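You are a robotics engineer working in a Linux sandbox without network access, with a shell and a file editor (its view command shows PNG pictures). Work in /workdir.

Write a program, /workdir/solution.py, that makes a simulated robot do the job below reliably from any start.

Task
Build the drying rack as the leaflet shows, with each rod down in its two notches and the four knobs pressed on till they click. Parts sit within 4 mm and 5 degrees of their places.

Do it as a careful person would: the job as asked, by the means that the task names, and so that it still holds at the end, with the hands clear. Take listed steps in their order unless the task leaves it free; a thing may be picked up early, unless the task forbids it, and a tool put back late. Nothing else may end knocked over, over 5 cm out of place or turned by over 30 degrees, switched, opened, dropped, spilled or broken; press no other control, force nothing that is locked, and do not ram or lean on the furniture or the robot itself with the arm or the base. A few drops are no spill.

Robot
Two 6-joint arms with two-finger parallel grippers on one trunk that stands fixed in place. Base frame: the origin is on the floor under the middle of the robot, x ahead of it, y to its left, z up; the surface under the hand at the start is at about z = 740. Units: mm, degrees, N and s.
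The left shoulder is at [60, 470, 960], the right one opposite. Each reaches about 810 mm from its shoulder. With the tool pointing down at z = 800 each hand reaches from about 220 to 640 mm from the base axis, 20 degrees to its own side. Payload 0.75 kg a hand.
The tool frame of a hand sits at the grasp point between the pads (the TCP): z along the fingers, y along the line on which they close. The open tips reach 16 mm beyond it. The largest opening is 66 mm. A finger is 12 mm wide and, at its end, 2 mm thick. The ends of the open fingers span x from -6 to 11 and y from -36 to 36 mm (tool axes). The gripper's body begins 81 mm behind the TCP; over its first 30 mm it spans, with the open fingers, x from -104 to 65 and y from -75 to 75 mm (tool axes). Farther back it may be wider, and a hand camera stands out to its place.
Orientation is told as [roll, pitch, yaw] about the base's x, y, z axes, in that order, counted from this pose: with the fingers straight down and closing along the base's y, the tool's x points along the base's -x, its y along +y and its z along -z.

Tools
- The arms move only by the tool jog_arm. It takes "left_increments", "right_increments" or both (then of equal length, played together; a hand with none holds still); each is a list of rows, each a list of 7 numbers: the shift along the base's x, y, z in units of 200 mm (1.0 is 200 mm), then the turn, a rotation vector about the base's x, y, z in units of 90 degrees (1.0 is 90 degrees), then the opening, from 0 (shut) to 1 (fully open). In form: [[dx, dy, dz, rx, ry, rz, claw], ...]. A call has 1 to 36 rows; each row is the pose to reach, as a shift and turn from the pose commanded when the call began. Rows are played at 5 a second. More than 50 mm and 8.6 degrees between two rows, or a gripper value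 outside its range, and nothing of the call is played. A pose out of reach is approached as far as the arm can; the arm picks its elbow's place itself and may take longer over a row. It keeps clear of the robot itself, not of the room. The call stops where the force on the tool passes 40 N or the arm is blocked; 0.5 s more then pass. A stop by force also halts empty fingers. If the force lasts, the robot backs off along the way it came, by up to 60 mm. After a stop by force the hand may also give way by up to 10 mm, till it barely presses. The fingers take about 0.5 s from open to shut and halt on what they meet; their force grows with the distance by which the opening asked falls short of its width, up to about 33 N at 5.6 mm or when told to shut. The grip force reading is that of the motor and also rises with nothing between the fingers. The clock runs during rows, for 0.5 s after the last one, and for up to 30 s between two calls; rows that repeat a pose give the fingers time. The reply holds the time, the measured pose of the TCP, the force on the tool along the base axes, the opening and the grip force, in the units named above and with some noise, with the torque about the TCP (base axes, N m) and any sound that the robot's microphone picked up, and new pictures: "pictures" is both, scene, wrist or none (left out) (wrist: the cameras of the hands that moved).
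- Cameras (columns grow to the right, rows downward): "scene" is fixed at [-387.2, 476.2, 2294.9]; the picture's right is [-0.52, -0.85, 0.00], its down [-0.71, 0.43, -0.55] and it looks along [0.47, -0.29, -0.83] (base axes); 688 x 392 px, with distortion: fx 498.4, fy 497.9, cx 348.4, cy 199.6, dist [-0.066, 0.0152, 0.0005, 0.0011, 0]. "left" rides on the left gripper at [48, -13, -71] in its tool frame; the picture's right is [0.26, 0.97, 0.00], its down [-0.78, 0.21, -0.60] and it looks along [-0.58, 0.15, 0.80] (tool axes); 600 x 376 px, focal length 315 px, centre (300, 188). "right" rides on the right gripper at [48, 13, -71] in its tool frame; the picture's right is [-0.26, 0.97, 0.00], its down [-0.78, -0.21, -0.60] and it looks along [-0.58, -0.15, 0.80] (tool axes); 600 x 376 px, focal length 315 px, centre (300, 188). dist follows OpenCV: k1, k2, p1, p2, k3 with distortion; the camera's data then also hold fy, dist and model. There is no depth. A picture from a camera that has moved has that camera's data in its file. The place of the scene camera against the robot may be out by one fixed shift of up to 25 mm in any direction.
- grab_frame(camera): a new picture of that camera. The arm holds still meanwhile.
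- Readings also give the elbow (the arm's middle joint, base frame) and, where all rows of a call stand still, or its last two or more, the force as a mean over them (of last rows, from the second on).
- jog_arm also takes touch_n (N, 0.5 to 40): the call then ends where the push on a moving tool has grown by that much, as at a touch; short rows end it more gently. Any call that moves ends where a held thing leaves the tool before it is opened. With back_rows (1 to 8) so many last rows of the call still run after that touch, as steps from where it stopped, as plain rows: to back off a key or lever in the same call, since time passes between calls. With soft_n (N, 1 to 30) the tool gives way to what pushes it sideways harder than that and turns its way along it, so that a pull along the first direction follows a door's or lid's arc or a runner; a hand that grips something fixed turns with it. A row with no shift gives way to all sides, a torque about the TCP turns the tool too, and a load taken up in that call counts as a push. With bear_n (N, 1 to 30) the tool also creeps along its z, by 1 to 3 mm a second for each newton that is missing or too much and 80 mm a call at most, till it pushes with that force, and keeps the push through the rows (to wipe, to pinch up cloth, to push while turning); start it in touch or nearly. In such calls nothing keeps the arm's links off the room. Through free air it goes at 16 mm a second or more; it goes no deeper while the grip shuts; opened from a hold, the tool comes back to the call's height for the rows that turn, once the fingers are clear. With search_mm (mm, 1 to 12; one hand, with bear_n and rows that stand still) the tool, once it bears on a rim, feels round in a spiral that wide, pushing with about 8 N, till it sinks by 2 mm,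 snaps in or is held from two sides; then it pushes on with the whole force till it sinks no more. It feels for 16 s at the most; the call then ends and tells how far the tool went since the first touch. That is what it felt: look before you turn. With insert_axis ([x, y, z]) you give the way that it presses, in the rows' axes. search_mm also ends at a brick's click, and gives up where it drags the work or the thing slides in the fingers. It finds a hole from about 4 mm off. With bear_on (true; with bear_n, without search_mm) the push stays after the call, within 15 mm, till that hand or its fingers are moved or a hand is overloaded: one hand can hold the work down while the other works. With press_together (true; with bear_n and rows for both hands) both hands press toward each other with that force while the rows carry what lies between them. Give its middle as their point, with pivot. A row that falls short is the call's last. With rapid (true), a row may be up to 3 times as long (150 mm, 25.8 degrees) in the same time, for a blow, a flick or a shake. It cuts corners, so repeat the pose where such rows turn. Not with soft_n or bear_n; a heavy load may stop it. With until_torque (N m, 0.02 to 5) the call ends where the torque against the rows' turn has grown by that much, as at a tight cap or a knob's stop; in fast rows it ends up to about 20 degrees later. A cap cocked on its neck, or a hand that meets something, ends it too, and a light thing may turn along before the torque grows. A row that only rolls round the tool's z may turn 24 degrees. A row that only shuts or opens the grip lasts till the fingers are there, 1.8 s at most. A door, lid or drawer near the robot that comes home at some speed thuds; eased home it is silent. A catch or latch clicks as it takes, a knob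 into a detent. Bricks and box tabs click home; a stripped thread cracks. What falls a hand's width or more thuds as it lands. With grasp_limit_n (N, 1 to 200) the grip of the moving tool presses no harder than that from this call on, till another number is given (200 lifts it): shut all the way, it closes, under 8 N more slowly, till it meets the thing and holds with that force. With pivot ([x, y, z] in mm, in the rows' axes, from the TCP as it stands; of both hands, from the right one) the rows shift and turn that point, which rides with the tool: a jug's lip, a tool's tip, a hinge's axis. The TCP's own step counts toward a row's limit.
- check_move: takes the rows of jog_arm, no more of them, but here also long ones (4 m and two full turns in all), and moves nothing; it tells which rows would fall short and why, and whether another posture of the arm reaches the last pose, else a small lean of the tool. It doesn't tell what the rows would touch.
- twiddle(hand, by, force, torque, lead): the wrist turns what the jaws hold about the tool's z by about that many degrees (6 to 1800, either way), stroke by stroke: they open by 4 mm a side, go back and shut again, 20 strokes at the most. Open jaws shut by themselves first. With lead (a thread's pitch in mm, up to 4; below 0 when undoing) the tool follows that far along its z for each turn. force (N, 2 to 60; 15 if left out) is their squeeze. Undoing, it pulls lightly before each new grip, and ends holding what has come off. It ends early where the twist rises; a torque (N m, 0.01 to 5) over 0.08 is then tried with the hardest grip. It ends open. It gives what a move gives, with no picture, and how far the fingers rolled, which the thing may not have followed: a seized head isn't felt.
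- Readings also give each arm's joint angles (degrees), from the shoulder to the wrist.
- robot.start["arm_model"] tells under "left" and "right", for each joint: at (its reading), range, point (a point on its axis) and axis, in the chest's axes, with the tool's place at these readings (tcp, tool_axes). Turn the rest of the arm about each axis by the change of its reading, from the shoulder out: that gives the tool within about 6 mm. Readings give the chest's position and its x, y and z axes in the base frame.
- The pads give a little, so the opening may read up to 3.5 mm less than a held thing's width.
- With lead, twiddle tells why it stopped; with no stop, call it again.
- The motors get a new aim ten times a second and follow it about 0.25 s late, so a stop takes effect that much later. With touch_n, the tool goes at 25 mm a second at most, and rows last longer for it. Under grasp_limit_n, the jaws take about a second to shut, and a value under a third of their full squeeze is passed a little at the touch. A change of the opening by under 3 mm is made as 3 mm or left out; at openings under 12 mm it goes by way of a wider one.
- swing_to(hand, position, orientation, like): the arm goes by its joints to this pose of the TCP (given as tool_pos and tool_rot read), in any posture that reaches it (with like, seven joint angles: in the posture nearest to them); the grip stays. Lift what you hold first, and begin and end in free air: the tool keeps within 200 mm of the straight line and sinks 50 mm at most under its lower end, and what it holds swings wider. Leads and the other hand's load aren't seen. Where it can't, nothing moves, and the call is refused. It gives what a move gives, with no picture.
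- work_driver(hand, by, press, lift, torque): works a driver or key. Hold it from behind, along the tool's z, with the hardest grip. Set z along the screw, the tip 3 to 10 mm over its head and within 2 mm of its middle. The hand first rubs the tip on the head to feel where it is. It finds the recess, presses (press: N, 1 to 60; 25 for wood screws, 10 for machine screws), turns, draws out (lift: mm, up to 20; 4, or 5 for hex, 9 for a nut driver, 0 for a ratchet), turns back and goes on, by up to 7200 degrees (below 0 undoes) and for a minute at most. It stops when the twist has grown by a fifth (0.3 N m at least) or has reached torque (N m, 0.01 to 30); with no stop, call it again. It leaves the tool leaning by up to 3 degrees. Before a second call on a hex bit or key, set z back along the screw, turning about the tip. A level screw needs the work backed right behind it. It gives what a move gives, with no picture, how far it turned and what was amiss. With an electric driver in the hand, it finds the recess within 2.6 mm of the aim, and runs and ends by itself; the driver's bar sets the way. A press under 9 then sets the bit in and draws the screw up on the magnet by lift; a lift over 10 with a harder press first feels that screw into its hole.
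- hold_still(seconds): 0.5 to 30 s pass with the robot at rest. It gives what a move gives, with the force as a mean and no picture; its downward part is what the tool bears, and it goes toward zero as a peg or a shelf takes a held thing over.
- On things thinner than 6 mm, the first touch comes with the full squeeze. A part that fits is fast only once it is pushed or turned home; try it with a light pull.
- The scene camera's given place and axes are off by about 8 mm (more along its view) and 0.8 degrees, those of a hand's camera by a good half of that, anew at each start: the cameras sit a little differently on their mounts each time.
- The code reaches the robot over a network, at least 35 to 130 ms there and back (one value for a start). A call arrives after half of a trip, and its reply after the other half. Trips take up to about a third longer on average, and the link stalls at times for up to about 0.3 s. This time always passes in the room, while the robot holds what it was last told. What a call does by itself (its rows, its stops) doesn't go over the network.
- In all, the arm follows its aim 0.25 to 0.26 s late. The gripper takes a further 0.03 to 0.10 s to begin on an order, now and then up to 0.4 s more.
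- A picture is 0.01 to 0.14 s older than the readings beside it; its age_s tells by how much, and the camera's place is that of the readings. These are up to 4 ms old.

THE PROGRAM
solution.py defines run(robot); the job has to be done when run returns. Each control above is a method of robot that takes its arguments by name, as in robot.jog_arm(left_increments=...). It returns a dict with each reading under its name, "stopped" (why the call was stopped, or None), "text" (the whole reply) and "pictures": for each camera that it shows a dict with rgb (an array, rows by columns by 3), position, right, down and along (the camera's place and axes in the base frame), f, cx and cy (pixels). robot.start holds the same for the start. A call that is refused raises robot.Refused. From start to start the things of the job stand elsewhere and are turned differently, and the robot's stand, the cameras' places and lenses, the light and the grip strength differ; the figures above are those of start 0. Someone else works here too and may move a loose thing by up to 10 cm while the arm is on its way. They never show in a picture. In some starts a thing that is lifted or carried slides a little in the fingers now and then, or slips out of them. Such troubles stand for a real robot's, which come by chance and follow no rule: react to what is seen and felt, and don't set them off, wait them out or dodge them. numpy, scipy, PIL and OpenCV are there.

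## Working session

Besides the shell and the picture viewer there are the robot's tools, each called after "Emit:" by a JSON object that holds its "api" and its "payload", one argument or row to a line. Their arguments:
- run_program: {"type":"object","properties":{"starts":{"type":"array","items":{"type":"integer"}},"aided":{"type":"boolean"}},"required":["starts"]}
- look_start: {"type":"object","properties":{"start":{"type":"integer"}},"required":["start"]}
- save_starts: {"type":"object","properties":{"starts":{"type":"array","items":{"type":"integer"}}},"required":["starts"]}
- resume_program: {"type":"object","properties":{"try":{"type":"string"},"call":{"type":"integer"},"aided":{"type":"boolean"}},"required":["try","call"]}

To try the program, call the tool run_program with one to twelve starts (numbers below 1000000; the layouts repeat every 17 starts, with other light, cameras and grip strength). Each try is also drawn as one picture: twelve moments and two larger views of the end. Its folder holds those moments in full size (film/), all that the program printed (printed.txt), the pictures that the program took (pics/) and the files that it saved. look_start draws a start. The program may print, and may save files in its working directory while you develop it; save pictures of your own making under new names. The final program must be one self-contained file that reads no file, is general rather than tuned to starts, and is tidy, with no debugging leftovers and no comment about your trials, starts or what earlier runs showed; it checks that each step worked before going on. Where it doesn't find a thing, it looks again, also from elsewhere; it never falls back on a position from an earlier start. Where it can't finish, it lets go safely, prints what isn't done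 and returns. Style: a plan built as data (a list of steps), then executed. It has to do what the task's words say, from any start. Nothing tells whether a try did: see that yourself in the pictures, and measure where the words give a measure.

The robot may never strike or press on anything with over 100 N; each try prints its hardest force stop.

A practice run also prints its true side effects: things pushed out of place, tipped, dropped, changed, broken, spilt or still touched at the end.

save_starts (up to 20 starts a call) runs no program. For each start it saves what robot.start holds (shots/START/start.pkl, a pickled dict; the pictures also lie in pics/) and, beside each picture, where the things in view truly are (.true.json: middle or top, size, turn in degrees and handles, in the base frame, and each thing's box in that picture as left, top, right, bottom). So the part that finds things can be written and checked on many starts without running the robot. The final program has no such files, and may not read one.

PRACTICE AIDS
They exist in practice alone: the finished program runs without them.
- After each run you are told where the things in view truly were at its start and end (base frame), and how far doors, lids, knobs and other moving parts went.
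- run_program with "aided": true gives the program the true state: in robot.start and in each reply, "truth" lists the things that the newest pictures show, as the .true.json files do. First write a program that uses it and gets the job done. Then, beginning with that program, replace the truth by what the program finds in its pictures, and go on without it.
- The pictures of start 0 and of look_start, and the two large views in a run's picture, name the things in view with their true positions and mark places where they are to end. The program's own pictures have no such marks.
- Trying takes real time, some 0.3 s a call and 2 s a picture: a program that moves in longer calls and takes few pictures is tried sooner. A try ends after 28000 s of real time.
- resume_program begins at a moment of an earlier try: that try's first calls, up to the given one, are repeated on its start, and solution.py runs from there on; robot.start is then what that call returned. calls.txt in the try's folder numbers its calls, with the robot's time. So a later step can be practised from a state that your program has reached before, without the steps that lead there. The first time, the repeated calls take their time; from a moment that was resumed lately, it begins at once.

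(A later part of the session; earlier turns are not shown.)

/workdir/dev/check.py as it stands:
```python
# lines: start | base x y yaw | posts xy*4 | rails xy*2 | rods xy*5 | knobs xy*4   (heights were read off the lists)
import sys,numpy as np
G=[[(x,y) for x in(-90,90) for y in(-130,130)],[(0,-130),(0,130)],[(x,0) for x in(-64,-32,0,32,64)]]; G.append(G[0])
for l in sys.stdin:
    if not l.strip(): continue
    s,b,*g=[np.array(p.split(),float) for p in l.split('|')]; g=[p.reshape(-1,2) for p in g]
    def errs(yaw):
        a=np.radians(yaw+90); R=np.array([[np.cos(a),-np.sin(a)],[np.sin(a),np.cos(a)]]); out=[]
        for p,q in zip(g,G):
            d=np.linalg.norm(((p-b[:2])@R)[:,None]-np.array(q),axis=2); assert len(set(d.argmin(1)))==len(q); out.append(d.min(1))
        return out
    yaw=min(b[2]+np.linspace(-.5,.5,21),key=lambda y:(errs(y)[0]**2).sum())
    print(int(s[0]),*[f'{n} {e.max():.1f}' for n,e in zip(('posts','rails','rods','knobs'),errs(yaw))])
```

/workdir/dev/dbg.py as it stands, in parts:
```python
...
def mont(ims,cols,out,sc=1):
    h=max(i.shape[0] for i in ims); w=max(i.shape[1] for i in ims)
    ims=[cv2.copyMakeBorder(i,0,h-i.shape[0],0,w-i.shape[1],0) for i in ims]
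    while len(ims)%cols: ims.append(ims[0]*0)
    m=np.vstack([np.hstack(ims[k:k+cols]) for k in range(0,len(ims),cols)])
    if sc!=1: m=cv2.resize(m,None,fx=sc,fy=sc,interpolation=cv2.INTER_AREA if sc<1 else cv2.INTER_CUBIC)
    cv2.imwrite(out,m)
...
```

Emit:
{"api": "run_program", "payload": {
  "starts": [612,613,614,615,616,617,618,619,620,621,622,623]
}}

```text
start 612: the program ran to its end; ended at 1362 s after 731 calls; force stops 0; side effects: none; picture: runs/035_start612/film.png
truly, at the start (base frame, mm): rack base middle [397.0, -33.0, 760.0], turned -90.0 degrees; rack post middle [355.0, 349.0, 756.0], turned -90.0 degrees; rack post middle [355.0, 299.0, 756.0], turned -90.0 degrees; rack post middle [355.0, 249.0, 756.0], turned -90.0 degrees; rack post middle [355.0, 199.0, 756.0], turned -90.0 degrees; notched rail middle [485.0, 275.0, 758.0], turned 0.0 degrees; notched rail middle [533.0, 275.0, 758.0], turned 0.0 degrees; drying rod middle [425.0, -238.0, 754.0], turned -90.0 degrees; drying rod middle [425.0, -282.0, 754.0], turned -90.0 degrees; drying rod middle [425.0, -326.0, 754.0], turned -90.0 degrees; drying rod middle [425.0, -370.0, 754.0], turned -90.0 degrees; drying rod middle [425.0, -414.0, 754.0], turned -90.0 degrees; post knob middle [627.0, 367.0, 750.0], turned -128.0 degrees; post knob middle [613.0, 278.0, 751.0], turned -77.0 degrees; post knob middle [744.0, 233.0, 750.0], turned -59.0 degrees; post knob middle [641.0, 217.0, 750.0], turned 175.0 degrees
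truly, at the end (base frame, mm): rack base middle [397.0, -33.0, 760.0], turned -90.0 degrees; rack post middle [488.0, -163.0, 853.0], turned -171.0 degrees; rack post middle [308.0, -163.0, 853.0], turned -157.0 degrees; rack post middle [487.0, 97.0, 853.0], turned -127.0 degrees; rack post middle [307.0, 97.0, 853.0], turned -140.0 degrees; notched rail middle [397.0, 97.0, 928.0], turned 90.0 degrees; notched rail middle [398.0, -163.0, 928.0], turned 90.0 degrees; drying rod middle [333.0, -32.0, 933.0], turned 0.0 degrees; drying rod middle [365.0, -33.0, 933.0], turned 0.0 degrees; drying rod middle [397.0, -33.0, 933.0], turned 0.0 degrees; drying rod middle [429.0, -33.0, 933.0], turned 0.0 degrees; drying rod middle [461.0, -33.0, 933.0], turned 0.0 degrees; post knob middle [308.0, -163.0, 949.0], turned -159.0 degrees; post knob middle [488.0, -163.0, 949.0], turned -87.0 degrees; post knob middle [307.0, 97.0, 949.0], turned -75.0 degrees; post knob middle [487.0, 97.0, 949.0], turned 145.0 degrees
The rack is built.

start 613: the program ran to its end; ended at 1339 s after 760 calls; force stops 0; side effects: none; picture: runs/035_start613/film.png
truly, at the start (base frame, mm): rack base middle [495.0, 4.0, 760.0], turned -89.0 degrees; rack post middle [405.0, 399.0, 756.0], turned -90.0 degrees; rack post middle [405.0, 349.0, 756.0], turned -90.0 degrees; rack post middle [405.0, 299.0, 756.0], turned -90.0 degrees; rack post middle [405.0, 249.0, 756.0], turned -90.0 degrees; notched rail middle [535.0, 325.0, 758.0], turned 0.0 degrees; notched rail middle [583.0, 325.0, 758.0], turned 0.0 degrees; drying rod middle [475.0, -188.0, 754.0], turned -90.0 degrees; drying rod middle [475.0, -232.0, 754.0], turned -90.0 degrees; drying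 rod middle [475.0, -276.0, 754.0], turned -90.0 degrees; drying rod middle [475.0, -320.0, 754.0], turned -90.0 degrees; drying rod middle [475.0, -364.0, 754.0], turned -90.0 degrees; post knob middle [624.0, 384.0, 758.0], turned -23.0 degrees; post knob middle [676.0, 303.0, 750.0], turned 98.0 degrees; post knob middle [695.0, 356.0, 750.0], turned 106.0 degrees; post knob middle [716.0, 438.0, 750.0], turned 127.0 degrees
truly, at the end (base frame, mm): rack base middle [495.0, 4.0, 760.0], turned -89.0 degrees; rack post middle [588.0, -125.0, 853.0], turned -173.0 degrees; rack post middle [409.0, -129.0, 853.0], turned -156.0 degrees; rack post middle [582.0, 136.0, 853.0], turned -112.0 degrees; rack post middle [403.0, 132.0, 853.0], turned -128.0 degrees; notched rail middle [499.0, -127.0, 928.0], turned 91.0 degrees; notched rail middle [493.0, 134.0, 928.0], turned 91.0 degrees; drying rod middle [432.0, 1.0, 933.0], turned -179.0 degrees; drying rod middle [560.0, 6.0, 933.0], turned 1.0 degrees; drying rod middle [527.0, 5.0, 933.0], turned 1.0 degrees; drying rod middle [463.0, 3.0, 933.0], turned 1.0 degrees; drying rod middle [495.0, 4.0, 933.0], turned 1.0 degrees; post knob middle [588.0, -125.0, 949.0], turned -8.0 degrees; post knob middle [409.0, -129.0, 949.0], turned -6.0 degrees; post knob middle [582.0, 136.0, 949.0], turned 89.0 degrees; post knob middle [403.0, 133.0, 949.0], turned 80.0 degrees
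The rack is built.

start 614: the program ran to its end; ended at 1443 s after 773 calls; force stops 1, the hardest at 44 N; side effects: none; picture: runs/035_start614/film.png
truly, at the start (base frame, mm): rack base middle [458.0, -38.0, 760.0], turned -86.0 degrees; rack post middle [355.0, 349.0, 756.0], turned -90.0 degrees; rack post middle [355.0, 299.0, 756.0], turned -90.0 degrees; rack post middle [355.0, 249.0, 756.0], turned -90.0 degrees; rack post middle [355.0, 199.0, 756.0], turned -90.0 degrees; notched rail middle [485.0, 275.0, 758.0], turned 0.0 degrees; notched rail middle [533.0, 275.0, 758.0], turned 0.0 degrees; drying rod middle [425.0, -238.0, 754.0], turned -90.0 degrees; drying rod middle [425.0, -282.0, 754.0], turned -90.0 degrees; drying rod middle [425.0, -326.0, 754.0], turned -90.0 degrees; drying rod middle [425.0, -370.0, 754.0], turned -90.0 degrees; drying rod middle [425.0, -414.0, 754.0], turned -90.0 degrees; post knob middle [643.0, 265.0, 750.0], turned 39.0 degrees; post knob middle [577.0, 386.0, 758.0], turned -91.0 degrees; post knob middle [623.0, 255.0, 751.0], turned -143.0 degrees; post knob middle [642.0, 330.0, 750.0], turned -70.0 degrees
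truly, at the end (base frame, mm): rack base middle [458.0, -38.0, 760.0], turned -86.0 degrees; rack post middle [558.0, -161.0, 853.0], turned -175.0 degrees; rack post middle [378.0, -175.0, 853.0], turned -172.0 degrees; rack post middle [539.0, 98.0, 853.0], turned -126.0 degrees; rack post middle [359.0, 85.0, 853.0], turned -141.0 degrees; notched rail middle [468.0, -168.0, 928.0], turned -86.0 degrees; notched rail middle [449.0, 92.0, 928.0], turned 94.0 degrees; drying rod middle [394.0, -42.0, 933.0], turned 4.0 degrees; drying rod middle [427.0, -40.0, 933.0], turned 4.0 degrees; drying rod middle [458.0, -38.0, 933.0], turned 4.0 degrees; drying rod middle [490.0, -36.0, 933.0], turned 4.0 degrees; drying rod middle [522.0, -34.0, 933.0], turned 4.0 degrees; post knob middle [558.0, -161.0, 949.0], turned 35.0 degrees; post knob middle [378.0, -175.0, 949.0], turned -115.0 degrees; post knob middle [359.0, 85.0, 949.0], turned -41.0 degrees; post knob middle [539.0, 98.0, 949.0], turned -113.0 degrees
Trying again to fit the knob at (1, -1): the right arm was stopped: stopped in row 3 (right hand): the force on the tool passed its limit at 44 N (the readings are from after the stop); the commanded pose is now the measured one
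The rack is built.

start 615: the program ran to its end; ended at 1394 s after 744 calls; force stops 0; side effects: none; picture: runs/035_start615/film.png
truly, at the start (base frame, mm): rack base middle [390.0, 12.0, 760.0], turned -88.0 degrees; rack post middle [305.0, 399.0, 756.0], turned -90.0 degrees; rack post middle [305.0, 349.0, 756.0], turned -90.0 degrees; rack post middle [305.0, 299.0, 756.0], turned -90.0 degrees; rack post middle [305.0, 249.0, 756.0], turned -90.0 degrees; notched rail middle [435.0, 325.0, 758.0], turned 0.0 degrees; notched rail middle [483.0, 325.0, 758.0], turned 0.0 degrees; drying rod middle [375.0, -188.0, 754.0], turned -90.0 degrees; drying rod middle [375.0, -232.0, 754.0], turned -90.0 degrees; drying rod middle [375.0, -276.0, 754.0], turned -90.0 degrees; drying rod middle [375.0, -320.0, 754.0], turned -90.0 degrees; drying rod middle [375.0, -364.0, 754.0], turned -90.0 degrees; post knob middle [543.0, 402.0, 758.0], turned -16.0 degrees; post knob middle [590.0, 298.0, 750.0], turned -117.0 degrees; post knob middle [566.0, 354.0, 750.0], turned 152.0 degrees; post knob middle [682.0, 317.0, 750.0], turned 39.0 degrees
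truly, at the end (base frame, mm): rack base middle [390.0, 12.0, 760.0], turned -88.0 degrees; rack post middle [474.0, 146.0, 853.0], turned -112.0 degrees; rack post middle [294.0, 139.0, 853.0], turned -140.0 degrees; rack post middle [485.0, -114.0, 853.0], turned -158.0 degrees; rack post middle [305.0, -121.0, 853.0], turned -160.0 degrees; notched rail middle [395.0, -117.0, 928.0], turned 92.0 degrees; notched rail middle [385.0, 143.0, 928.0], turned 92.0 degrees; drying rod middle [326.0, 11.0, 933.0], turned -178.0 degrees; drying rod middle [358.0, 13.0, 933.0], turned 2.0 degrees; drying rod middle [390.0, 13.0, 933.0], turned 2.0 degrees; drying rod middle [423.0, 15.0, 933.0], turned 2.0 degrees; drying rod middle [454.0, 15.0, 933.0], turned 2.0 degrees; post knob middle [305.0, -121.0, 949.0], turned -49.0 degrees; post knob middle [294.0, 139.0, 949.0], turned -162.0 degrees; post knob middle [474.0, 146.0, 949.0], turned 103.0 degrees; post knob middle [485.0, -114.0, 950.0], turned 47.0 degrees
The rack is built.

start 616: the program ran to its end; ended at 1409 s after 746 calls; force stops 0; side effects: none; picture: runs/035_start616/film.png
truly, at the start (base frame, mm): rack base middle [406.0, -96.0, 760.0], turned -90.0 degrees; rack post middle [305.0, 299.0, 756.0], turned -90.0 degrees; rack post middle [305.0, 249.0, 756.0], turned -90.0 degrees; rack post middle [305.0, 199.0, 756.0], turned -90.0 degrees; rack post middle [305.0, 149.0, 756.0], turned -90.0 degrees; notched rail middle [435.0, 225.0, 758.0], turned 0.0 degrees; notched rail middle [483.0, 225.0, 758.0], turned 0.0 degrees; drying rod middle [375.0, -288.0, 754.0], turned -90.0 degrees; drying rod middle [375.0, -332.0, 754.0], turned -90.0 degrees; drying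 rod middle [375.0, -376.0, 754.0], turned -90.0 degrees; drying rod middle [375.0, -420.0, 754.0], turned -90.0 degrees; drying rod middle [375.0, -464.0, 754.0], turned -90.0 degrees; post knob middle [568.0, 310.0, 750.0], turned -101.0 degrees; post knob middle [697.0, 152.0, 750.0], turned 172.0 degrees; post knob middle [597.0, 244.0, 750.0], turned 138.0 degrees; post knob middle [562.0, 73.0, 750.0], turned 148.0 degrees
truly, at the end (base frame, mm): rack base middle [406.0, -96.0, 760.0], turned -90.0 degrees; rack post middle [317.0, -227.0, 853.0], turned -144.0 degrees; rack post middle [497.0, -226.0, 853.0], turned -174.0 degrees; rack post middle [495.0, 35.0, 853.0], turned -126.0 degrees; rack post middle [315.0, 34.0, 853.0], turned -145.0 degrees; notched rail middle [406.0, -227.0, 928.0], turned -90.0 degrees; notched rail middle [405.0, 34.0, 928.0], turned 90.0 degrees; drying rod middle [341.0, -96.0, 933.0], turned -180.0 degrees; drying rod middle [374.0, -95.0, 933.0], turned 0.0 degrees; drying rod middle [406.0, -95.0, 933.0], turned 0.0 degrees; drying rod middle [470.0, -96.0, 933.0], turned 0.0 degrees; drying rod middle [438.0, -95.0, 933.0], turned 0.0 degrees; post knob middle [497.0, -226.0, 949.0], turned -80.0 degrees; post knob middle [315.0, 34.0, 949.0], turned 127.0 degrees; post knob middle [317.0, -227.0, 949.0], turned 95.0 degrees; post knob middle [495.0, 35.0, 949.0], turned 162.0 degrees
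The rack is built.

start 617: the program ran to its end; ended at 1556 s after 837 calls; force stops 0; side effects: none; picture: runs/035_start617/film.png
truly, at the start (base frame, mm): rack base middle [407.0, -97.0, 760.0], turned -90.0 degrees; rack post middle [305.0, 299.0, 756.0], turned -90.0 degrees; rack post middle [305.0, 249.0, 756.0], turned -90.0 degrees; rack post middle [305.0, 199.0, 756.0], turned -90.0 degrees; rack post middle [305.0, 149.0, 756.0], turned -90.0 degrees; notched rail middle [435.0, 225.0, 758.0], turned 0.0 degrees; notched rail middle [483.0, 225.0, 758.0], turned 0.0 degrees; drying rod middle [375.0, -288.0, 754.0], turned -90.0 degrees; drying rod middle [375.0, -332.0, 754.0], turned -90.0 degrees; drying rod middle [375.0, -376.0, 754.0], turned -90.0 degrees; drying rod middle [375.0, -420.0, 754.0], turned -90.0 degrees; drying rod middle [375.0, -464.0, 754.0], turned -90.0 degrees; post knob middle [580.0, 321.0, 750.0], turned -16.0 degrees; post knob middle [715.0, 206.0, 750.0], turned 123.0 degrees; post knob middle [605.0, 213.0, 750.0], turned 25.0 degrees; post knob middle [581.0, 215.0, 753.0], turned -108.0 degrees
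truly, at the end (base frame, mm): rack base middle [471.0, -83.0, 760.0], turned -87.0 degrees; rack post middle [566.0, -208.0, 853.0], turned -173.0 degrees; rack post middle [387.0, -216.0, 853.0], turned -174.0 degrees; rack post middle [556.0, 51.0, 853.0], turned -129.0 degrees; rack post middle [375.0, 43.0, 853.0], turned -138.0 degrees; notched rail middle [477.0, -213.0, 928.0], turned 93.0 degrees; notched rail middle [465.0, 47.0, 928.0], turned 93.0 degrees; drying rod middle [407.0, -85.0, 933.0], turned -177.0 degrees; drying rod middle [439.0, -84.0, 933.0], turned 3.0 degrees; drying rod middle [471.0, -83.0, 933.0], turned 3.0 degrees; drying rod middle [502.0, -82.0, 933.0], turned 3.0 degrees; drying rod middle [534.0, -80.0, 933.0], turned 3.0 degrees; post knob middle [567.0, -208.0, 949.0], turned -16.0 degrees; post knob middle [556.0, 51.0, 949.0], turned 121.0 degrees; post knob middle [386.0, -216.0, 949.0], turned -5.0 degrees; post knob middle [375.0, 43.0, 949.0], turned 86.0 degrees
Trying again to get bearings: the base is not where it was
The rack is built.

start 618: the program ran to its end; ended at 1367 s after 755 calls; force stops 0; side effects: none; picture: runs/035_start618/film.png
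truly, at the start (base frame, mm): rack base middle [346.0, -36.0, 760.0], turned -90.0 degrees; rack post middle [305.0, 349.0, 756.0], turned -90.0 degrees; rack post middle [305.0, 299.0, 756.0], turned -90.0 degrees; rack post middle [305.0, 249.0, 756.0], turned -90.0 degrees; rack post middle [305.0, 199.0, 756.0], turned -90.0 degrees; notched rail middle [435.0, 275.0, 758.0], turned 0.0 degrees; notched rail middle [483.0, 275.0, 758.0], turned 0.0 degrees; drying rod middle [375.0, -238.0, 754.0], turned -90.0 degrees; drying rod middle [375.0, -282.0, 754.0], turned -90.0 degrees; drying rod middle [375.0, -326.0, 754.0], turned -90.0 degrees; drying rod middle [375.0, -370.0, 754.0], turned -90.0 degrees; drying rod middle [375.0, -414.0, 754.0], turned -90.0 degrees; post knob middle [536.0, 297.0, 758.0], turned -138.0 degrees; post knob middle [571.0, 210.0, 750.0], turned -177.0 degrees; post knob middle [624.0, 236.0, 750.0], turned -77.0 degrees; post knob middle [712.0, 258.0, 750.0], turned 173.0 degrees
truly, at the end (base frame, mm): rack base middle [346.0, -36.0, 760.0], turned -90.0 degrees; rack post middle [436.0, 94.0, 853.0], turned -126.0 degrees; rack post middle [437.0, -166.0, 853.0], turned 174.0 degrees; rack post middle [257.0, -167.0, 853.0], turned -112.0 degrees; rack post middle [256.0, 94.0, 853.0], turned -159.0 degrees; notched rail middle [346.0, 94.0, 928.0], turned 90.0 degrees; notched rail middle [347.0, -166.0, 928.0], turned 90.0 degrees; drying rod middle [283.0, -36.0, 934.0], turned 0.0 degrees; drying rod middle [315.0, -36.0, 933.0], turned 0.0 degrees; drying rod middle [347.0, -36.0, 933.0], turned 0.0 degrees; drying rod middle [379.0, -35.0, 933.0], turned 0.0 degrees; drying rod middle [410.0, -36.0, 933.0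], turned 0.0 degrees; post knob middle [437.0, -166.0, 949.0], turned -136.0 degrees; post knob middle [257.0, -167.0, 949.0], turned 152.0 degrees; post knob middle [436.0, 94.0, 949.0], turned -92.0 degrees; post knob middle [256.0, 94.0, 949.0], turned 162.0 degrees
The rack is built.

start 619: the program ran to its end; ended at 1459 s after 799 calls; force stops 0; side effects: none; picture: runs/035_start619/film.png
truly, at the start (base frame, mm): rack base middle [370.0, -89.0, 760.0], turned -89.0 degrees; rack post middle [305.0, 299.0, 756.0], turned -90.0 degrees; rack post middle [305.0, 249.0, 756.0], turned -90.0 degrees; rack post middle [305.0, 199.0, 756.0], turned -90.0 degrees; rack post middle [305.0, 149.0, 756.0], turned -90.0 degrees; notched rail middle [435.0, 225.0, 758.0], turned 0.0 degrees; notched rail middle [483.0, 225.0, 758.0], turned 0.0 degrees; drying rod middle [375.0, -288.0, 754.0], turned -90.0 degrees; drying rod middle [375.0, -332.0, 754.0], turned -90.0 degrees; drying rod middle [375.0, -376.0, 754.0], turned -90.0 degrees; drying rod middle [375.0, -420.0, 754.0], turned -90.0 degrees; drying rod middle [375.0, -464.0, 754.0], turned -90.0 degrees; post knob middle [619.0, 327.0, 750.0], turned 65.0 degrees; post knob middle [608.0, 243.0, 750.0], turned 109.0 degrees; post knob middle [566.0, 249.0, 750.0], turned 6.0 degrees; post knob middle [535.0, 315.0, 758.0], turned -154.0 degrees
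truly, at the end (base frame, mm): rack base middle [370.0, -89.0, 760.0], turned -89.0 degrees; rack post middle [463.0, -217.0, 853.0], turned 173.0 degrees; rack post middle [283.0, -221.0, 853.0], turned 175.0 degrees; rack post middle [457.0, 43.0, 853.0], turned -125.0 degrees; rack post middle [277.0, 39.0, 853.0], turned -144.0 degrees; notched rail middle [373.0, -220.0, 928.0], turned 91.0 degrees; notched rail middle [367.0, 41.0, 928.0], turned 91.0 degrees; drying rod middle [307.0, -91.0, 933.0], turned 1.0 degrees; drying rod middle [338.0, -91.0, 933.0], turned 1.0 degrees; drying rod middle [370.0, -90.0, 933.0], turned 1.0 degrees; drying rod middle [434.0, -87.0, 933.0], turned 1.0 degrees; drying rod middle [402.0, -90.0, 933.0], turned 1.0 degrees; post knob middle [457.0, 43.0, 949.0], turned 65.0 degrees; post knob middle [277.0, 39.0, 949.0], turned 62.0 degrees; post knob middle [463.0, -217.0, 949.0], turned 48.0 degrees; post knob middle [283.0, -221.0, 949.0], turned -134.0 degrees
The rack is built.

start 620: the program ran to its end; ended at 1373 s after 777 calls; force stops 0; side effects: none; picture: runs/035_start620/film.png
truly, at the start (base frame, mm): rack base middle [394.0, 14.0, 760.0], turned -90.0 degrees; rack post middle [305.0, 399.0, 756.0], turned -90.0 degrees; rack post middle [305.0, 349.0, 756.0], turned -90.0 degrees; rack post middle [305.0, 299.0, 756.0], turned -90.0 degrees; rack post middle [305.0, 249.0, 756.0], turned -90.0 degrees; notched rail middle [435.0, 325.0, 758.0], turned 0.0 degrees; notched rail middle [483.0, 325.0, 758.0], turned 0.0 degrees; drying rod middle [375.0, -188.0, 754.0], turned -90.0 degrees; drying rod middle [375.0, -232.0, 754.0], turned -90.0 degrees; drying rod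 middle [375.0, -276.0, 754.0], turned -90.0 degrees; drying rod middle [375.0, -320.0, 754.0], turned -90.0 degrees; drying rod middle [375.0, -364.0, 754.0], turned -90.0 degrees; post knob middle [584.0, 392.0, 750.0], turned -159.0 degrees; post knob middle [569.0, 344.0, 752.0], turned 163.0 degrees; post knob middle [530.0, 300.0, 758.0], turned -90.0 degrees; post knob middle [607.0, 280.0, 750.0], turned 147.0 degrees
truly, at the end (base frame, mm): rack base middle [394.0, 14.0, 760.0], turned -90.0 degrees; rack post middle [302.0, 143.0, 853.0], turned -128.0 degrees; rack post middle [305.0, -117.0, 853.0], turned -167.0 degrees; rack post middle [485.0, -116.0, 853.0], turned -156.0 degrees; rack post middle [483.0, 145.0, 853.0], turned -128.0 degrees; notched rail middle [395.0, -117.0, 928.0], turned 91.0 degrees; notched rail middle [393.0, 144.0, 928.0], turned 90.0 degrees; drying rod middle [330.0, 13.0, 933.0], turned -179.0 degrees; drying rod middle [362.0, 15.0, 933.0], turned 1.0 degrees; drying rod middle [394.0, 15.0, 933.0], turned 1.0 degrees; drying rod middle [425.0, 13.0, 933.0], turned 0.0 degrees; drying rod middle [457.0, 13.0, 933.0], turned 0.0 degrees; post knob middle [483.0, 145.0, 949.0], turned -179.0 degrees; post knob middle [485.0, -116.0, 949.0], turned -35.0 degrees; post knob middle [305.0, -117.0, 949.0], turned -103.0 degrees; post knob middle [302.0, 144.0, 949.0], turned 116.0 degrees
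The rack is built.

start 621: the program ran to its end; ended at 1390 s after 781 calls; force stops 0; side effects: none; picture: runs/035_start621/film.png
truly, at the start (base frame, mm): rack base middle [398.0, 15.0, 760.0], turned -92.0 degrees; rack post middle [305.0, 399.0, 756.0], turned -90.0 degrees; rack post middle [305.0, 349.0, 756.0], turned -90.0 degrees; rack post middle [305.0, 299.0, 756.0], turned -90.0 degrees; rack post middle [305.0, 249.0, 756.0], turned -90.0 degrees; notched rail middle [435.0, 325.0, 758.0], turned 0.0 degrees; notched rail middle [483.0, 325.0, 758.0], turned 0.0 degrees; drying rod middle [375.0, -188.0, 754.0], turned -90.0 degrees; drying rod middle [375.0, -232.0, 754.0], turned -90.0 degrees; drying rod middle [375.0, -276.0, 754.0], turned -90.0 degrees; drying rod middle [375.0, -320.0, 754.0], turned -90.0 degrees; drying rod middle [375.0, -364.0, 754.0], turned -90.0 degrees; post knob middle [623.0, 339.0, 750.0], turned 47.0 degrees; post knob middle [592.0, 284.0, 750.0], turned -29.0 degrees; post knob middle [570.0, 340.0, 750.0], turned -127.0 degrees; post knob middle [708.0, 376.0, 750.0], turned 116.0 degrees
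truly, at the end (base frame, mm): rack base middle [398.0, 15.0, 760.0], turned -92.0 degrees; rack post middle [313.0, 149.0, 853.0], turned -139.0 degrees; rack post middle [304.0, -111.0, 853.0], turned -156.0 degrees; rack post middle [484.0, -118.0, 853.0], turned -155.0 degrees; rack post middle [493.0, 142.0, 853.0], turned -122.0 degrees; notched rail middle [394.0, -114.0, 928.0], turned -92.0 degrees; notched rail middle [402.0, 146.0, 928.0], turned 88.0 degrees; drying rod middle [334.0, 20.0, 933.0], turned 178.0 degrees; drying rod middle [366.0, 17.0, 933.0], turned -2.0 degrees; drying rod middle [398.0, 17.0, 933.0], turned -2.0 degrees; drying rod middle [430.0, 16.0, 933.0], turned -2.0 degrees; drying rod middle [462.0, 14.0, 933.0], turned -2.0 degrees; post knob middle [493.0, 142.0, 949.0], turned 33.0 degrees; post knob middle [304.0, -111.0, 949.0], turned -35.0 degrees; post knob middle [484.0, -118.0, 949.0], turned -120.0 degrees; post knob middle [312.0, 149.0, 949.0], turned 85.0 degrees
The rack is built.

start 622: the program ran to its end; ended at 1420 s after 807 calls; force stops 0; side effects: none; picture: runs/035_start622/film.png
truly, at the start (base frame, mm): rack base middle [343.0, -45.0, 760.0], turned -90.0 degrees; rack post middle [305.0, 349.0, 756.0], turned -90.0 degrees; rack post middle [305.0, 299.0, 756.0], turned -90.0 degrees; rack post middle [305.0, 249.0, 756.0], turned -90.0 degrees; rack post middle [305.0, 199.0, 756.0], turned -90.0 degrees; notched rail middle [435.0, 275.0, 758.0], turned 0.0 degrees; notched rail middle [483.0, 275.0, 758.0], turned 0.0 degrees; drying rod middle [375.0, -238.0, 754.0], turned -90.0 degrees; drying rod middle [375.0, -282.0, 754.0], turned -90.0 degrees; drying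 rod middle [375.0, -326.0, 754.0], turned -90.0 degrees; drying rod middle [375.0, -370.0, 754.0], turned -90.0 degrees; drying rod middle [375.0, -414.0, 754.0], turned -90.0 degrees; post knob middle [660.0, 263.0, 750.0], turned -134.0 degrees; post knob middle [590.0, 212.0, 750.0], turned 166.0 degrees; post knob middle [640.0, 355.0, 750.0], turned -35.0 degrees; post knob middle [530.0, 200.0, 758.0], turned -90.0 degrees
truly, at the end (base frame, mm): rack base middle [343.0, -45.0, 760.0], turned -90.0 degrees; rack post middle [254.0, 86.0, 853.0], turned -155.0 degrees; rack post middle [432.0, -175.0, 853.0], turned 171.0 degrees; rack post middle [252.0, -174.0, 853.0], turned -110.0 degrees; rack post middle [434.0, 85.0, 853.0], turned -124.0 degrees; notched rail middle [345.0, 85.0, 928.0], turned 89.0 degrees; notched rail middle [343.0, -175.0, 928.0], turned 90.0 degrees; drying rod middle [280.0, -45.0, 933.0], turned 0.0 degrees; drying rod middle [311.0, -45.0, 933.0], turned -1.0 degrees; drying rod middle [344.0, -46.0, 933.0], turned 0.0 degrees; drying rod middle [375.0, -46.0, 933.0], turned 0.0 degrees; drying rod middle [407.0, -46.0, 933.0], turned 0.0 degrees; post knob middle [432.0, -175.0, 949.0], turned -93.0 degrees; post knob middle [434.0, 85.0, 949.0], turned 152.0 degrees; post knob middle [254.0, 87.0, 949.0], turned -81.0 degrees; post knob middle [252.0, -174.0, 949.0], turned -121.0 degrees
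The rack is built.

start 623: the program ran to its end; ended at 1476 s after 800 calls; force stops 0; side effects: none; picture: runs/035_start623/film.png
truly, at the start (base frame, mm): rack base middle [377.0, 18.0, 760.0], turned -90.0 degrees; rack post middle [305.0, 399.0, 756.0], turned -90.0 degrees; rack post middle [305.0, 349.0, 756.0], turned -90.0 degrees; rack post middle [305.0, 299.0, 756.0], turned -90.0 degrees; rack post middle [305.0, 249.0, 756.0], turned -90.0 degrees; notched rail middle [435.0, 325.0, 758.0], turned 0.0 degrees; notched rail middle [483.0, 325.0, 758.0], turned 0.0 degrees; drying rod middle [375.0, -188.0, 754.0], turned -90.0 degrees; drying rod middle [375.0, -232.0, 754.0], turned -90.0 degrees; drying rod middle [375.0, -276.0, 754.0], turned -90.0 degrees; drying rod middle [375.0, -320.0, 754.0], turned -90.0 degrees; drying rod middle [375.0, -364.0, 754.0], turned -90.0 degrees; post knob middle [562.0, 435.0, 751.0], turned -102.0 degrees; post knob middle [530.0, 350.0, 758.0], turned -90.0 degrees; post knob middle [580.0, 373.0, 750.0], turned -64.0 degrees; post knob middle [665.0, 267.0, 750.0], turned 119.0 degrees
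truly, at the end (base frame, mm): rack base middle [377.0, 18.0, 760.0], turned -90.0 degrees; rack post middle [286.0, 147.0, 853.0], turned -152.0 degrees; rack post middle [467.0, -112.0, 853.0], turned -157.0 degrees; rack post middle [287.0, -113.0, 853.0], turned -156.0 degrees; rack post middle [466.0, 148.0, 853.0], turned -126.0 degrees; notched rail middle [376.0, 147.0, 928.0], turned 90.0 degrees; notched rail middle [378.0, -112.0, 928.0], turned -90.0 degrees; drying rod middle [313.0, 17.0, 933.0], turned 0.0 degrees; drying rod middle [344.0, 17.0, 933.0], turned 0.0 degrees; drying rod middle [377.0, 17.0, 933.0], turned 0.0 degrees; drying rod middle [409.0, 18.0, 933.0], turned 0.0 degrees; drying rod middle [441.0, 18.0, 933.0], turned 0.0 degrees; post knob middle [467.0, -112.0, 949.0], turned -102.0 degrees; post knob middle [287.0, -113.0, 949.0], turned -120.0 degrees; post knob middle [466.0, 148.0, 949.0], turned -97.0 degrees; post knob middle [286.0, 147.0, 949.0], turned 91.0 degrees
Trying again to fit the rail at -1: the left arm was stopped: stopped in row 5 (left hand): the held thing left the tool; the commanded pose is now the measured one
Trying again to fit the rail at 1: the rail is not where it was
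The rack is built.
```

```bash
cd /workdir && cmp solution.py runs/035_start623/solution.py && echo "solution.py is the file that ran" && python3 dev/check.py <<'E'
612|397 -33 -90|488 -163 308 -163 487 97 307 97|397 97 398 -163|333 -32 365 -33 397 -33 429 -33 461 -33|308 -163 488 -163 307 97 487 97
613|495 4 -89|588 -125 409 -129 582 136 403 132|499 -127 493 134|432 1 560 6 527 5 463 3 495 4|588 -125 409 -129 582 136 403 133
614|458 -38 -86|558 -161 378 -175 539 98 359 85|468 -168 449 92|394 -42 427 -40 458 -38 490 -36 522 -34|558 -161 378 -175 359 85 539 98
615|390 12 -88|474 146 294 139 485 -114 305 -121|395 -117 385 143|326 11 358 13 390 13 423 15 454 15|305 -121 294 139 474 146 485 -114
616|406 -96 -90|317 -227 497 -226 495 35 315 34|406 -227 405 34|341 -96 374 -95 406 -95 470 -96 438 -95|497 -226 315 34 317 -227 495 35
617|471 -83 -87|566 -208 387 -216 556 51 375 43|477 -213 465 47|407 -85 439 -84 471 -83 502 -82 534 -80|567 -208 556 51 386 -216 375 43
618|346 -36 -90|436 94 437 -166 257 -167 256 94|346 94 347 -166|283 -36 315 -36 347 -36 379 -35 410 -36|437 -166 257 -167 436 94 256 94
619|370 -89 -89|463 -217 283 -221 457 43 277 39|373 -220 367 41|307 -91 338 -91 370 -90 434 -87 402 -90|457 43 277 39 463 -217 283 -221
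620|394 14 -90|302 143 305 -117 485 -116 483 145|395 -117 393 144|330 13 362 15 394 15 425 13 457 13|483 145 485 -116 305 -117 302 144
621|398 15 -92|313 149 304 -111 484 -118 493 142|394 -114 402 146|334 20 366 17 398 17 430 16 462 14|493 142 304 -111 484 -118 312 149
622|343 -45 -90|254 86 432 -175 252 -174 434 85|345 85 343 -175|280 -45 311 -45 344 -46 375 -46 407 -46|432 -175 434 85 254 87 252 -174
623|377 18 -90|286 147 467 -112 287 -113 466 148|376 147 378 -112|313 17 344 17 377 17 409 18 441 18|467 -112 287 -113 466 148 286 147
E
for s in 614 623; do echo $s; awk '$1>20' runs/035_start$s/calls.txt | grep -B1 swing_to | tr '\n' ';'; echo; done
python3 -c "
import sys,glob; sys.path.insert(0,'dev')
import dbg,cv2
ims=[]
for n in range(612,624):
    im=cv2.imread(sorted(glob.glob(f'runs/035_start{n}/film/11_*'))[0]); cv2.putText(im,str(n),(4,30),0,1,(0,255,255),2); ims.append(im)
dbg.mont(ims,3,'pics/ov.png',0.8)" && echo ok
```

```text
solution.py is the file that ran
612 posts 0.7 rails 0.7 rods 1.2 knobs 0.7
613 posts 1.4 rails 1.5 rods 1.8 knobs 1.4
614 posts 0.8 rails 0.6 rods 1.0 knobs 0.8
615 posts 1.1 rails 1.2 rods 2.3 knobs 1.1
616 posts 0.6 rails 1.4 rods 1.2 knobs 0.6
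617 posts 1.1 rails 0.4 rods 1.0 knobs 1.1
618 posts 0.9 rails 0.5 rods 1.3 knobs 0.9
619 posts 0.1 rails 1.0 rods 1.7 knobs 0.1
620 posts 0.9 rails 1.0 rods 1.9 knobs 1.2
621 posts 0.9 rails 1.3 rods 2.7 knobs 1.1
622 posts 0.6 rails 1.1 rods 1.4 knobs 1.4
623 posts 0.8 rails 1.1 rods 1.3 knobs 0.8
614
437 811.2 s jog_arm;438 812.0 s swing_to;
623
264 503.1 s jog_arm;265 503.9 s swing_to;--;316 599.2 s jog_arm;317 600.0 s swing_to;
ok
```

View /workdir/pics/ov.png

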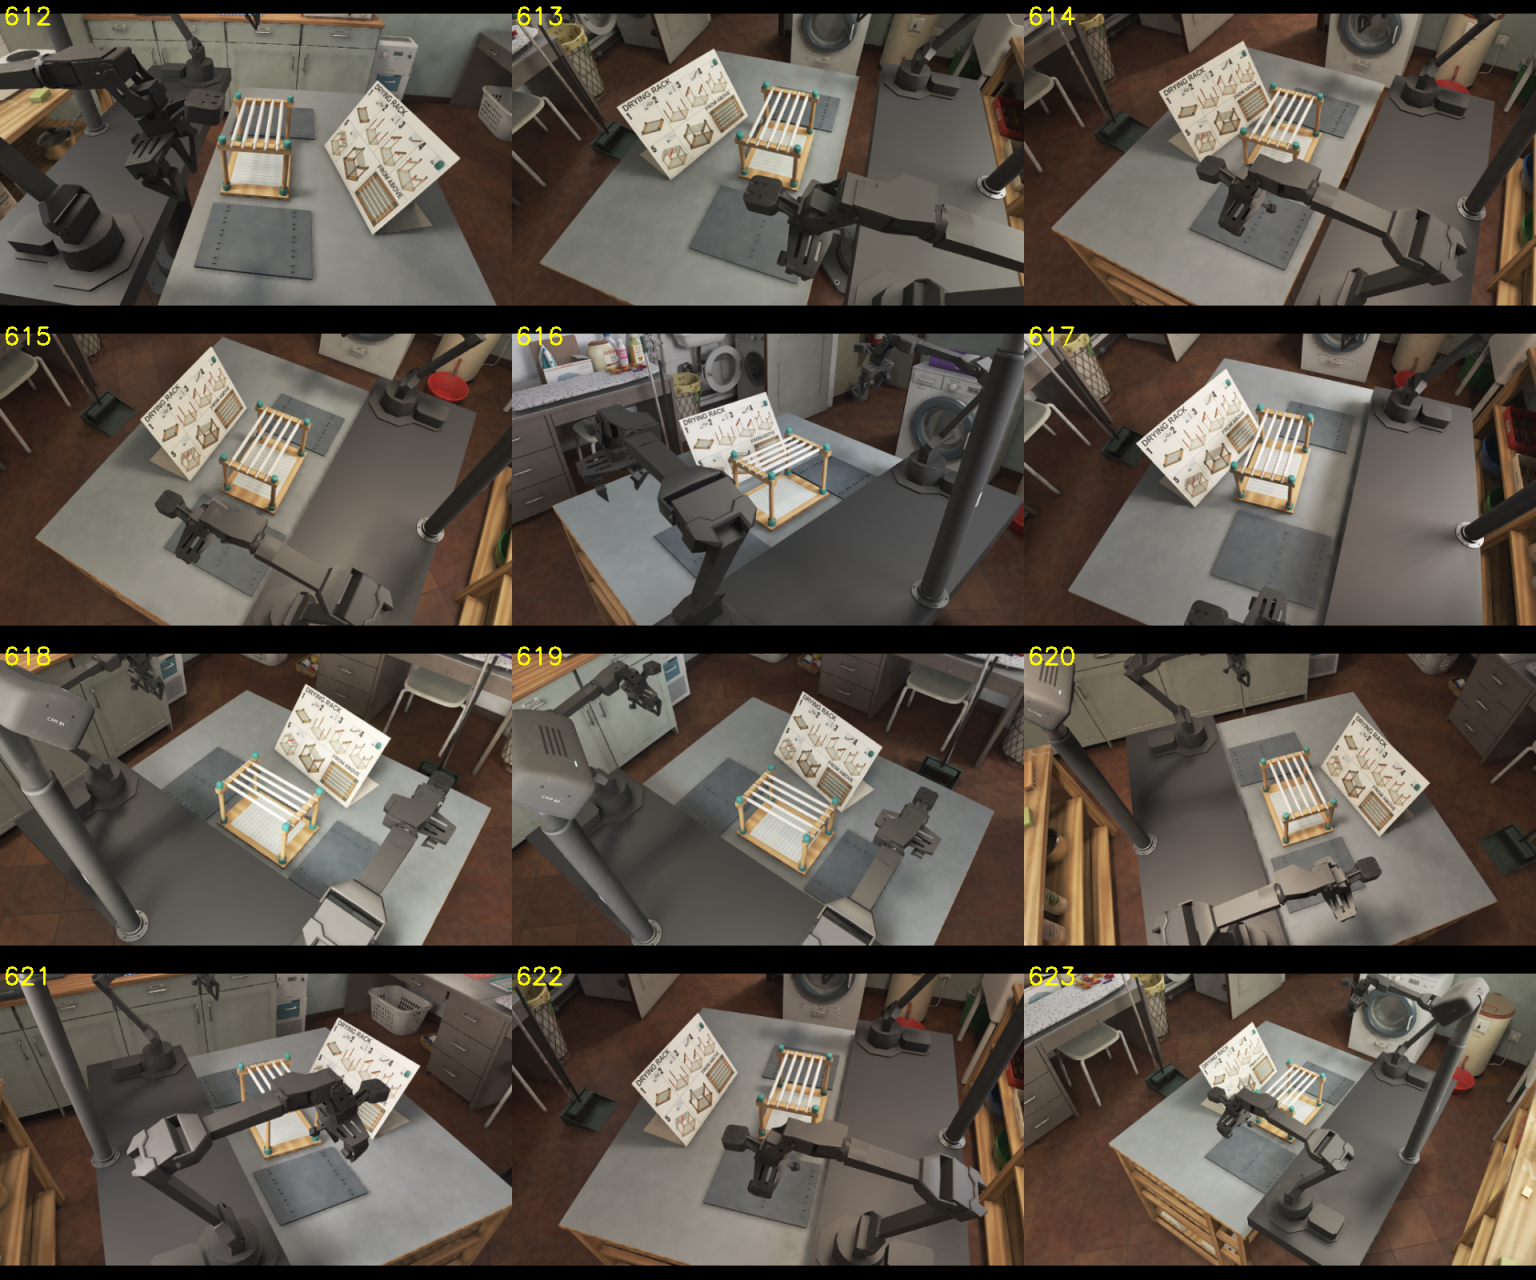

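```bash
cd /workdir && cmp solution.py solution_034.py && echo same && wc -l solution.py && ls runs | tail -15 && echo ---- && cat runs/035_start614/printed.txt | tail -60 && echo ---- && sed -n 425,450p runs/035_start614/calls.txt | cut -c1-260
```

```text
same
2468 solution.py
032_start602
033_start602
034_start602
035_start612
035_start613
035_start614
035_start615
035_start616
035_start617
035_start618
035_start619
035_start620
035_start621
035_start622
035_start623
----
Trying again to fit the knob at (1, -1): the right arm was stopped: stopped in row 3 (right hand): the force on the tool passed its limit at 44 N (the readings are from after the stop); the commanded pose is now the measured one
The rack is built.
----
425 793.2 s jog_arm
426 794.8 s jog_arm
427 796.1 s jog_arm
428 797.7 s jog_arm
429 799.3 s jog_arm
430 801.0 s jog_arm
431 802.4 s jog_arm
432 804.0 s jog_arm
433 805.4 s jog_arm
434 807.1 s jog_arm
435 808.5 s jog_arm
436 810.1 s jog_arm
437 811.2 s jog_arm
438 812.0 s swing_to
439 813.4 s jog_arm
440 816.5 s jog_arm
441 823.9 s jog_arm
442 827.2 s jog_arm
443 827.3 s grab_frame
444 827.4 s grab_frame
445 830.8 s jog_arm
446 831.0 s grab_frame
447 835.5 s jog_arm
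448 835.7 s grab_frame
449 837.7 s jog_arm
450 842.7 s jog_arm
```

```bash
cd /workdir && cat runs/035_start623/printed.txt | tail -60 && echo ---- && sed -n 255,272p runs/035_start623/calls.txt | cut -c1-220 && echo ... && sed -n 308,325p runs/035_start623/calls.txt | cut -c1-220; echo ----; cat runs/035_start617/printed.txt | tail -40; ls runs/035_start614 runs/035_start614/film; ls runs/035_start614/pics | wc -l
```

```text
Trying again to fit the rail at -1: the left arm was stopped: stopped in row 5 (left hand): the held thing left the tool; the commanded pose is now the measured one
Trying again to fit the rail at 1: the rail is not where it was
The rack is built.
----
255 487.8 s jog_arm
256 487.9 s grab_frame
257 492.8 s jog_arm
258 496.6 s jog_arm
259 496.6 s grab_frame
260 498.3 s jog_arm
261 498.4 s grab_frame
262 500.2 s jog_arm
263 501.6 s jog_arm
264 503.1 s jog_arm
265 503.9 s swing_to
266 505.3 s jog_arm
267 509.3 s jog_arm
268 509.4 s grab_frame
269 511.4 s jog_arm
270 515.9 s jog_arm
271 515.9 s grab_frame
272 520.6 s jog_arm
...
308 584.5 s jog_arm
309 585.9 s jog_arm
310 587.2 s jog_arm
311 589.2 s jog_arm
312 589.3 s grab_frame
313 593.4 s jog_arm
314 593.5 s grab_frame
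315 596.5 s jog_arm
316 599.2 s jog_arm
317 600.0 s swing_to
318 601.2 s jog_arm
319 601.3 s grab_frame
320 602.7 s jog_arm
321 606.4 s jog_arm
322 606.5 s grab_frame
323 611.4 s jog_arm
324 611.5 s grab_frame
325 613.2 s jog_arm
----
Trying again to get bearings: the base is not where it was
The rack is built.
runs/035_start614:
calls.txt
film
film.png
pics
printed.txt
solution.py

runs/035_start614/film:
00_0s.png
01_82s.png
02_163s.png
03_313s.png
04_501s.png
05_681s.png
06_802s.png
07_929s.png
08_1115s.png
09_1273s.png
10_1327s.png
11_1443s.png
528
```

```bash
cd /workdir && ls runs/035_start614/pics | grep png | awk '{printf "%s ", $0} END {print ""}' | fold -w 220; echo; sed -n 395,445p runs/035_start614/calls.txt | awk '{printf "%s | ", $0} END {print ""}' | fold -w 220; cat runs/035_start614/pics/$(ls runs/035_start614/pics | grep json | sed -n 130p)
```

```text
000_left.png 000_right.png 000_scene.png 002_left.png 004_right.png 005_scene.png 006_scene.png 008_left.png 011_left.png 013_left.png 016_left.png 019_left.png 022_left.png 025_left.png 027_left.png 032_right.png 034_ri
ght.png 037_right.png 040_right.png 042_right.png 045_right.png 049_right.png 051_right.png 054_scene.png 056_left.png 059_left.png 061_left.png 063_left.png 066_left.png 068_left.png 071_left.png 073_left.png 075_left.p
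ng 079_right.png 081_right.png 084_right.png 088_right.png 090_right.png 092_right.png 094_right.png 097_right.png 099_right.png 103_left.png 105_left.png 106_scene.png 110_left.png 112_left.png 116_left.png 119_left.png
 121_right.png 124_right.png 126_right.png 132_right.png 134_scene.png 136_right.png 139_left.png 142_left.png 145_left.png 155_left.png 156_right.png 159_scene.png 162_left.png 164_left.png 168_left.png 171_left.png 174
_right.png 177_right.png 179_right.png 185_right.png 187_scene.png 189_right.png 192_left.png 194_left.png 197_left.png 200_left.png 209_left.png 210_right.png 214_scene.png 217_left.png 219_left.png 223_left.png 224_sce
ne.png 226_left.png 229_right.png 231_right.png 235_right.png 238_right.png 247_right.png 248_left.png 252_scene.png 254_left.png 256_left.png 261_left.png 262_scene.png 264_left.png 266_right.png 268_right.png 271_right
.png 276_right.png 286_right.png 287_left.png 290_scene.png 293_left.png 295_left.png 301_left.png 303_left.png 306_right.png 309_right.png 311_right.png 316_right.png 318_scene.png 320_right.png 323_left.png 325_left.pn
g 328_left.png 335_left.png 343_left.png 359_left.png 360_right.png 364_scene.png 367_left.png 369_left.png 373_left.png 374_scene.png 376_left.png 379_right.png 381_right.png 384_right.png 395_right.png 396_left.png 399
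_scene.png 402_left.png 404_left.png 409_left.png 411_left.png 414_right.png 416_right.png 422_right.png 424_scene.png 426_right.png 429_left.png 431_left.png 434_left.png 451_left.png 452_right.png 454_right.png 482_sce
ne.png 483_scene.png 485_left.png 487_left.png 490_left.png 492_left.png 498_left.png 500_left.png 503_right.png 505_right.png 511_right.png 513_scene.png 515_right.png 518_left.png 520_left.png 523_left.png 534_left.png
 535_right.png 539_scene.png 541_left.png 543_left.png 546_left.png 548_left.png 552_left.png 553_scene.png 555_left.png 558_right.png 560_right.png 563_right.png 577_right.png 578_left.png 583_scene.png 586_left.png 588
_left.png 591_left.png 593_left.png 598_left.png 599_scene.png 602_left.png 604_right.png 606_right.png 609_right.png 620_right.png 621_left.png 624_scene.png 627_right.png 629_right.png 633_right.png 634_scene.png 636_r
ight.png 639_left.png 641_left.png 644_left.png 649_left.png 652_left.png 653_right.png 656_scene.png 658_right.png 660_right.png 664_right.png 665_scene.png 667_right.png 669_left.png 671_left.png 674_left.png 677_left.
png 682_left.png 685_left.png 686_right.png 689_left.png 691_left.png 693_left.png 695_scene.png 697_right.png 699_right.png 703_right.png 704_scene.png 706_right.png 708_left.png 710_left.png 713_left.png 718_left.png 7
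21_left.png 722_right.png 725_scene.png 727_right.png 729_right.png 735_right.png 736_scene.png 738_right.png 740_left.png 742_left.png 745_left.png 750_left.png 753_left.png 754_right.png 757_scene.png 759_right.png 761
_right.png 766_right.png 767_scene.png 769_right.png 771_left.png 773_left.png 776_left.png 783_left.png 787_left.png 790_left.png 791_right.png 795_left.png 797_left.png 799_left.png 804_right.png 806_right.png 808_righ
t.png 810_right.png 812_right.png 815_right.png 

395 744.3 s jog_arm | 396 746.1 s jog_arm | 397 746.2 s grab_frame | 398 747.9 s jog_arm | 399 749.5 s jog_arm | 400 751.1 s jog_arm | 401 752.5 s jog_arm | 402 753.8 s jog_arm | 403 755.5 s jog_arm | 404 757.1 s jog_arm
 | 405 758.8 s jog_arm | 406 760.5 s jog_arm | 407 762.1 s jog_arm | 408 763.5 s jog_arm | 409 765.0 s jog_arm | 410 768.6 s jog_arm | 411 770.0 s jog_arm | 412 772.2 s jog_arm | 413 772.4 s grab_frame | 414 772.5 s grab
_frame | 415 778.5 s jog_arm | 416 778.6 s grab_frame | 417 780.1 s jog_arm | 418 782.4 s jog_arm | 419 784.0 s jog_arm | 420 785.6 s jog_arm | 421 787.2 s jog_arm | 422 788.7 s jog_arm | 423 790.3 s jog_arm | 424 791.9 
s jog_arm | 425 793.2 s jog_arm | 426 794.8 s jog_arm | 427 796.1 s jog_arm | 428 797.7 s jog_arm | 429 799.3 s jog_arm | 430 801.0 s jog_arm | 431 802.4 s jog_arm | 432 804.0 s jog_arm | 433 805.4 s jog_arm | 434 807.1 
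s jog_arm | 435 808.5 s jog_arm | 436 810.1 s jog_arm | 437 811.2 s jog_arm | 438 812.0 s swing_to | 439 813.4 s jog_arm | 440 816.5 s jog_arm | 441 823.9 s jog_arm | 442 827.2 s jog_arm | 443 827.3 s grab_frame | 444 82
7.4 s grab_frame | 445 830.8 s jog_arm | 
{"position": [374.5, 69.8, 1035.1], "right": [-0.3655, 0.9272, -0.0817], "down": [0.5612, 0.2896, 0.7753], "along": [0.7425, 0.2375, -0.6262], "f": 315.3, "cx": 300.0, "cy": 188.0, "age_s": 0.088}
```

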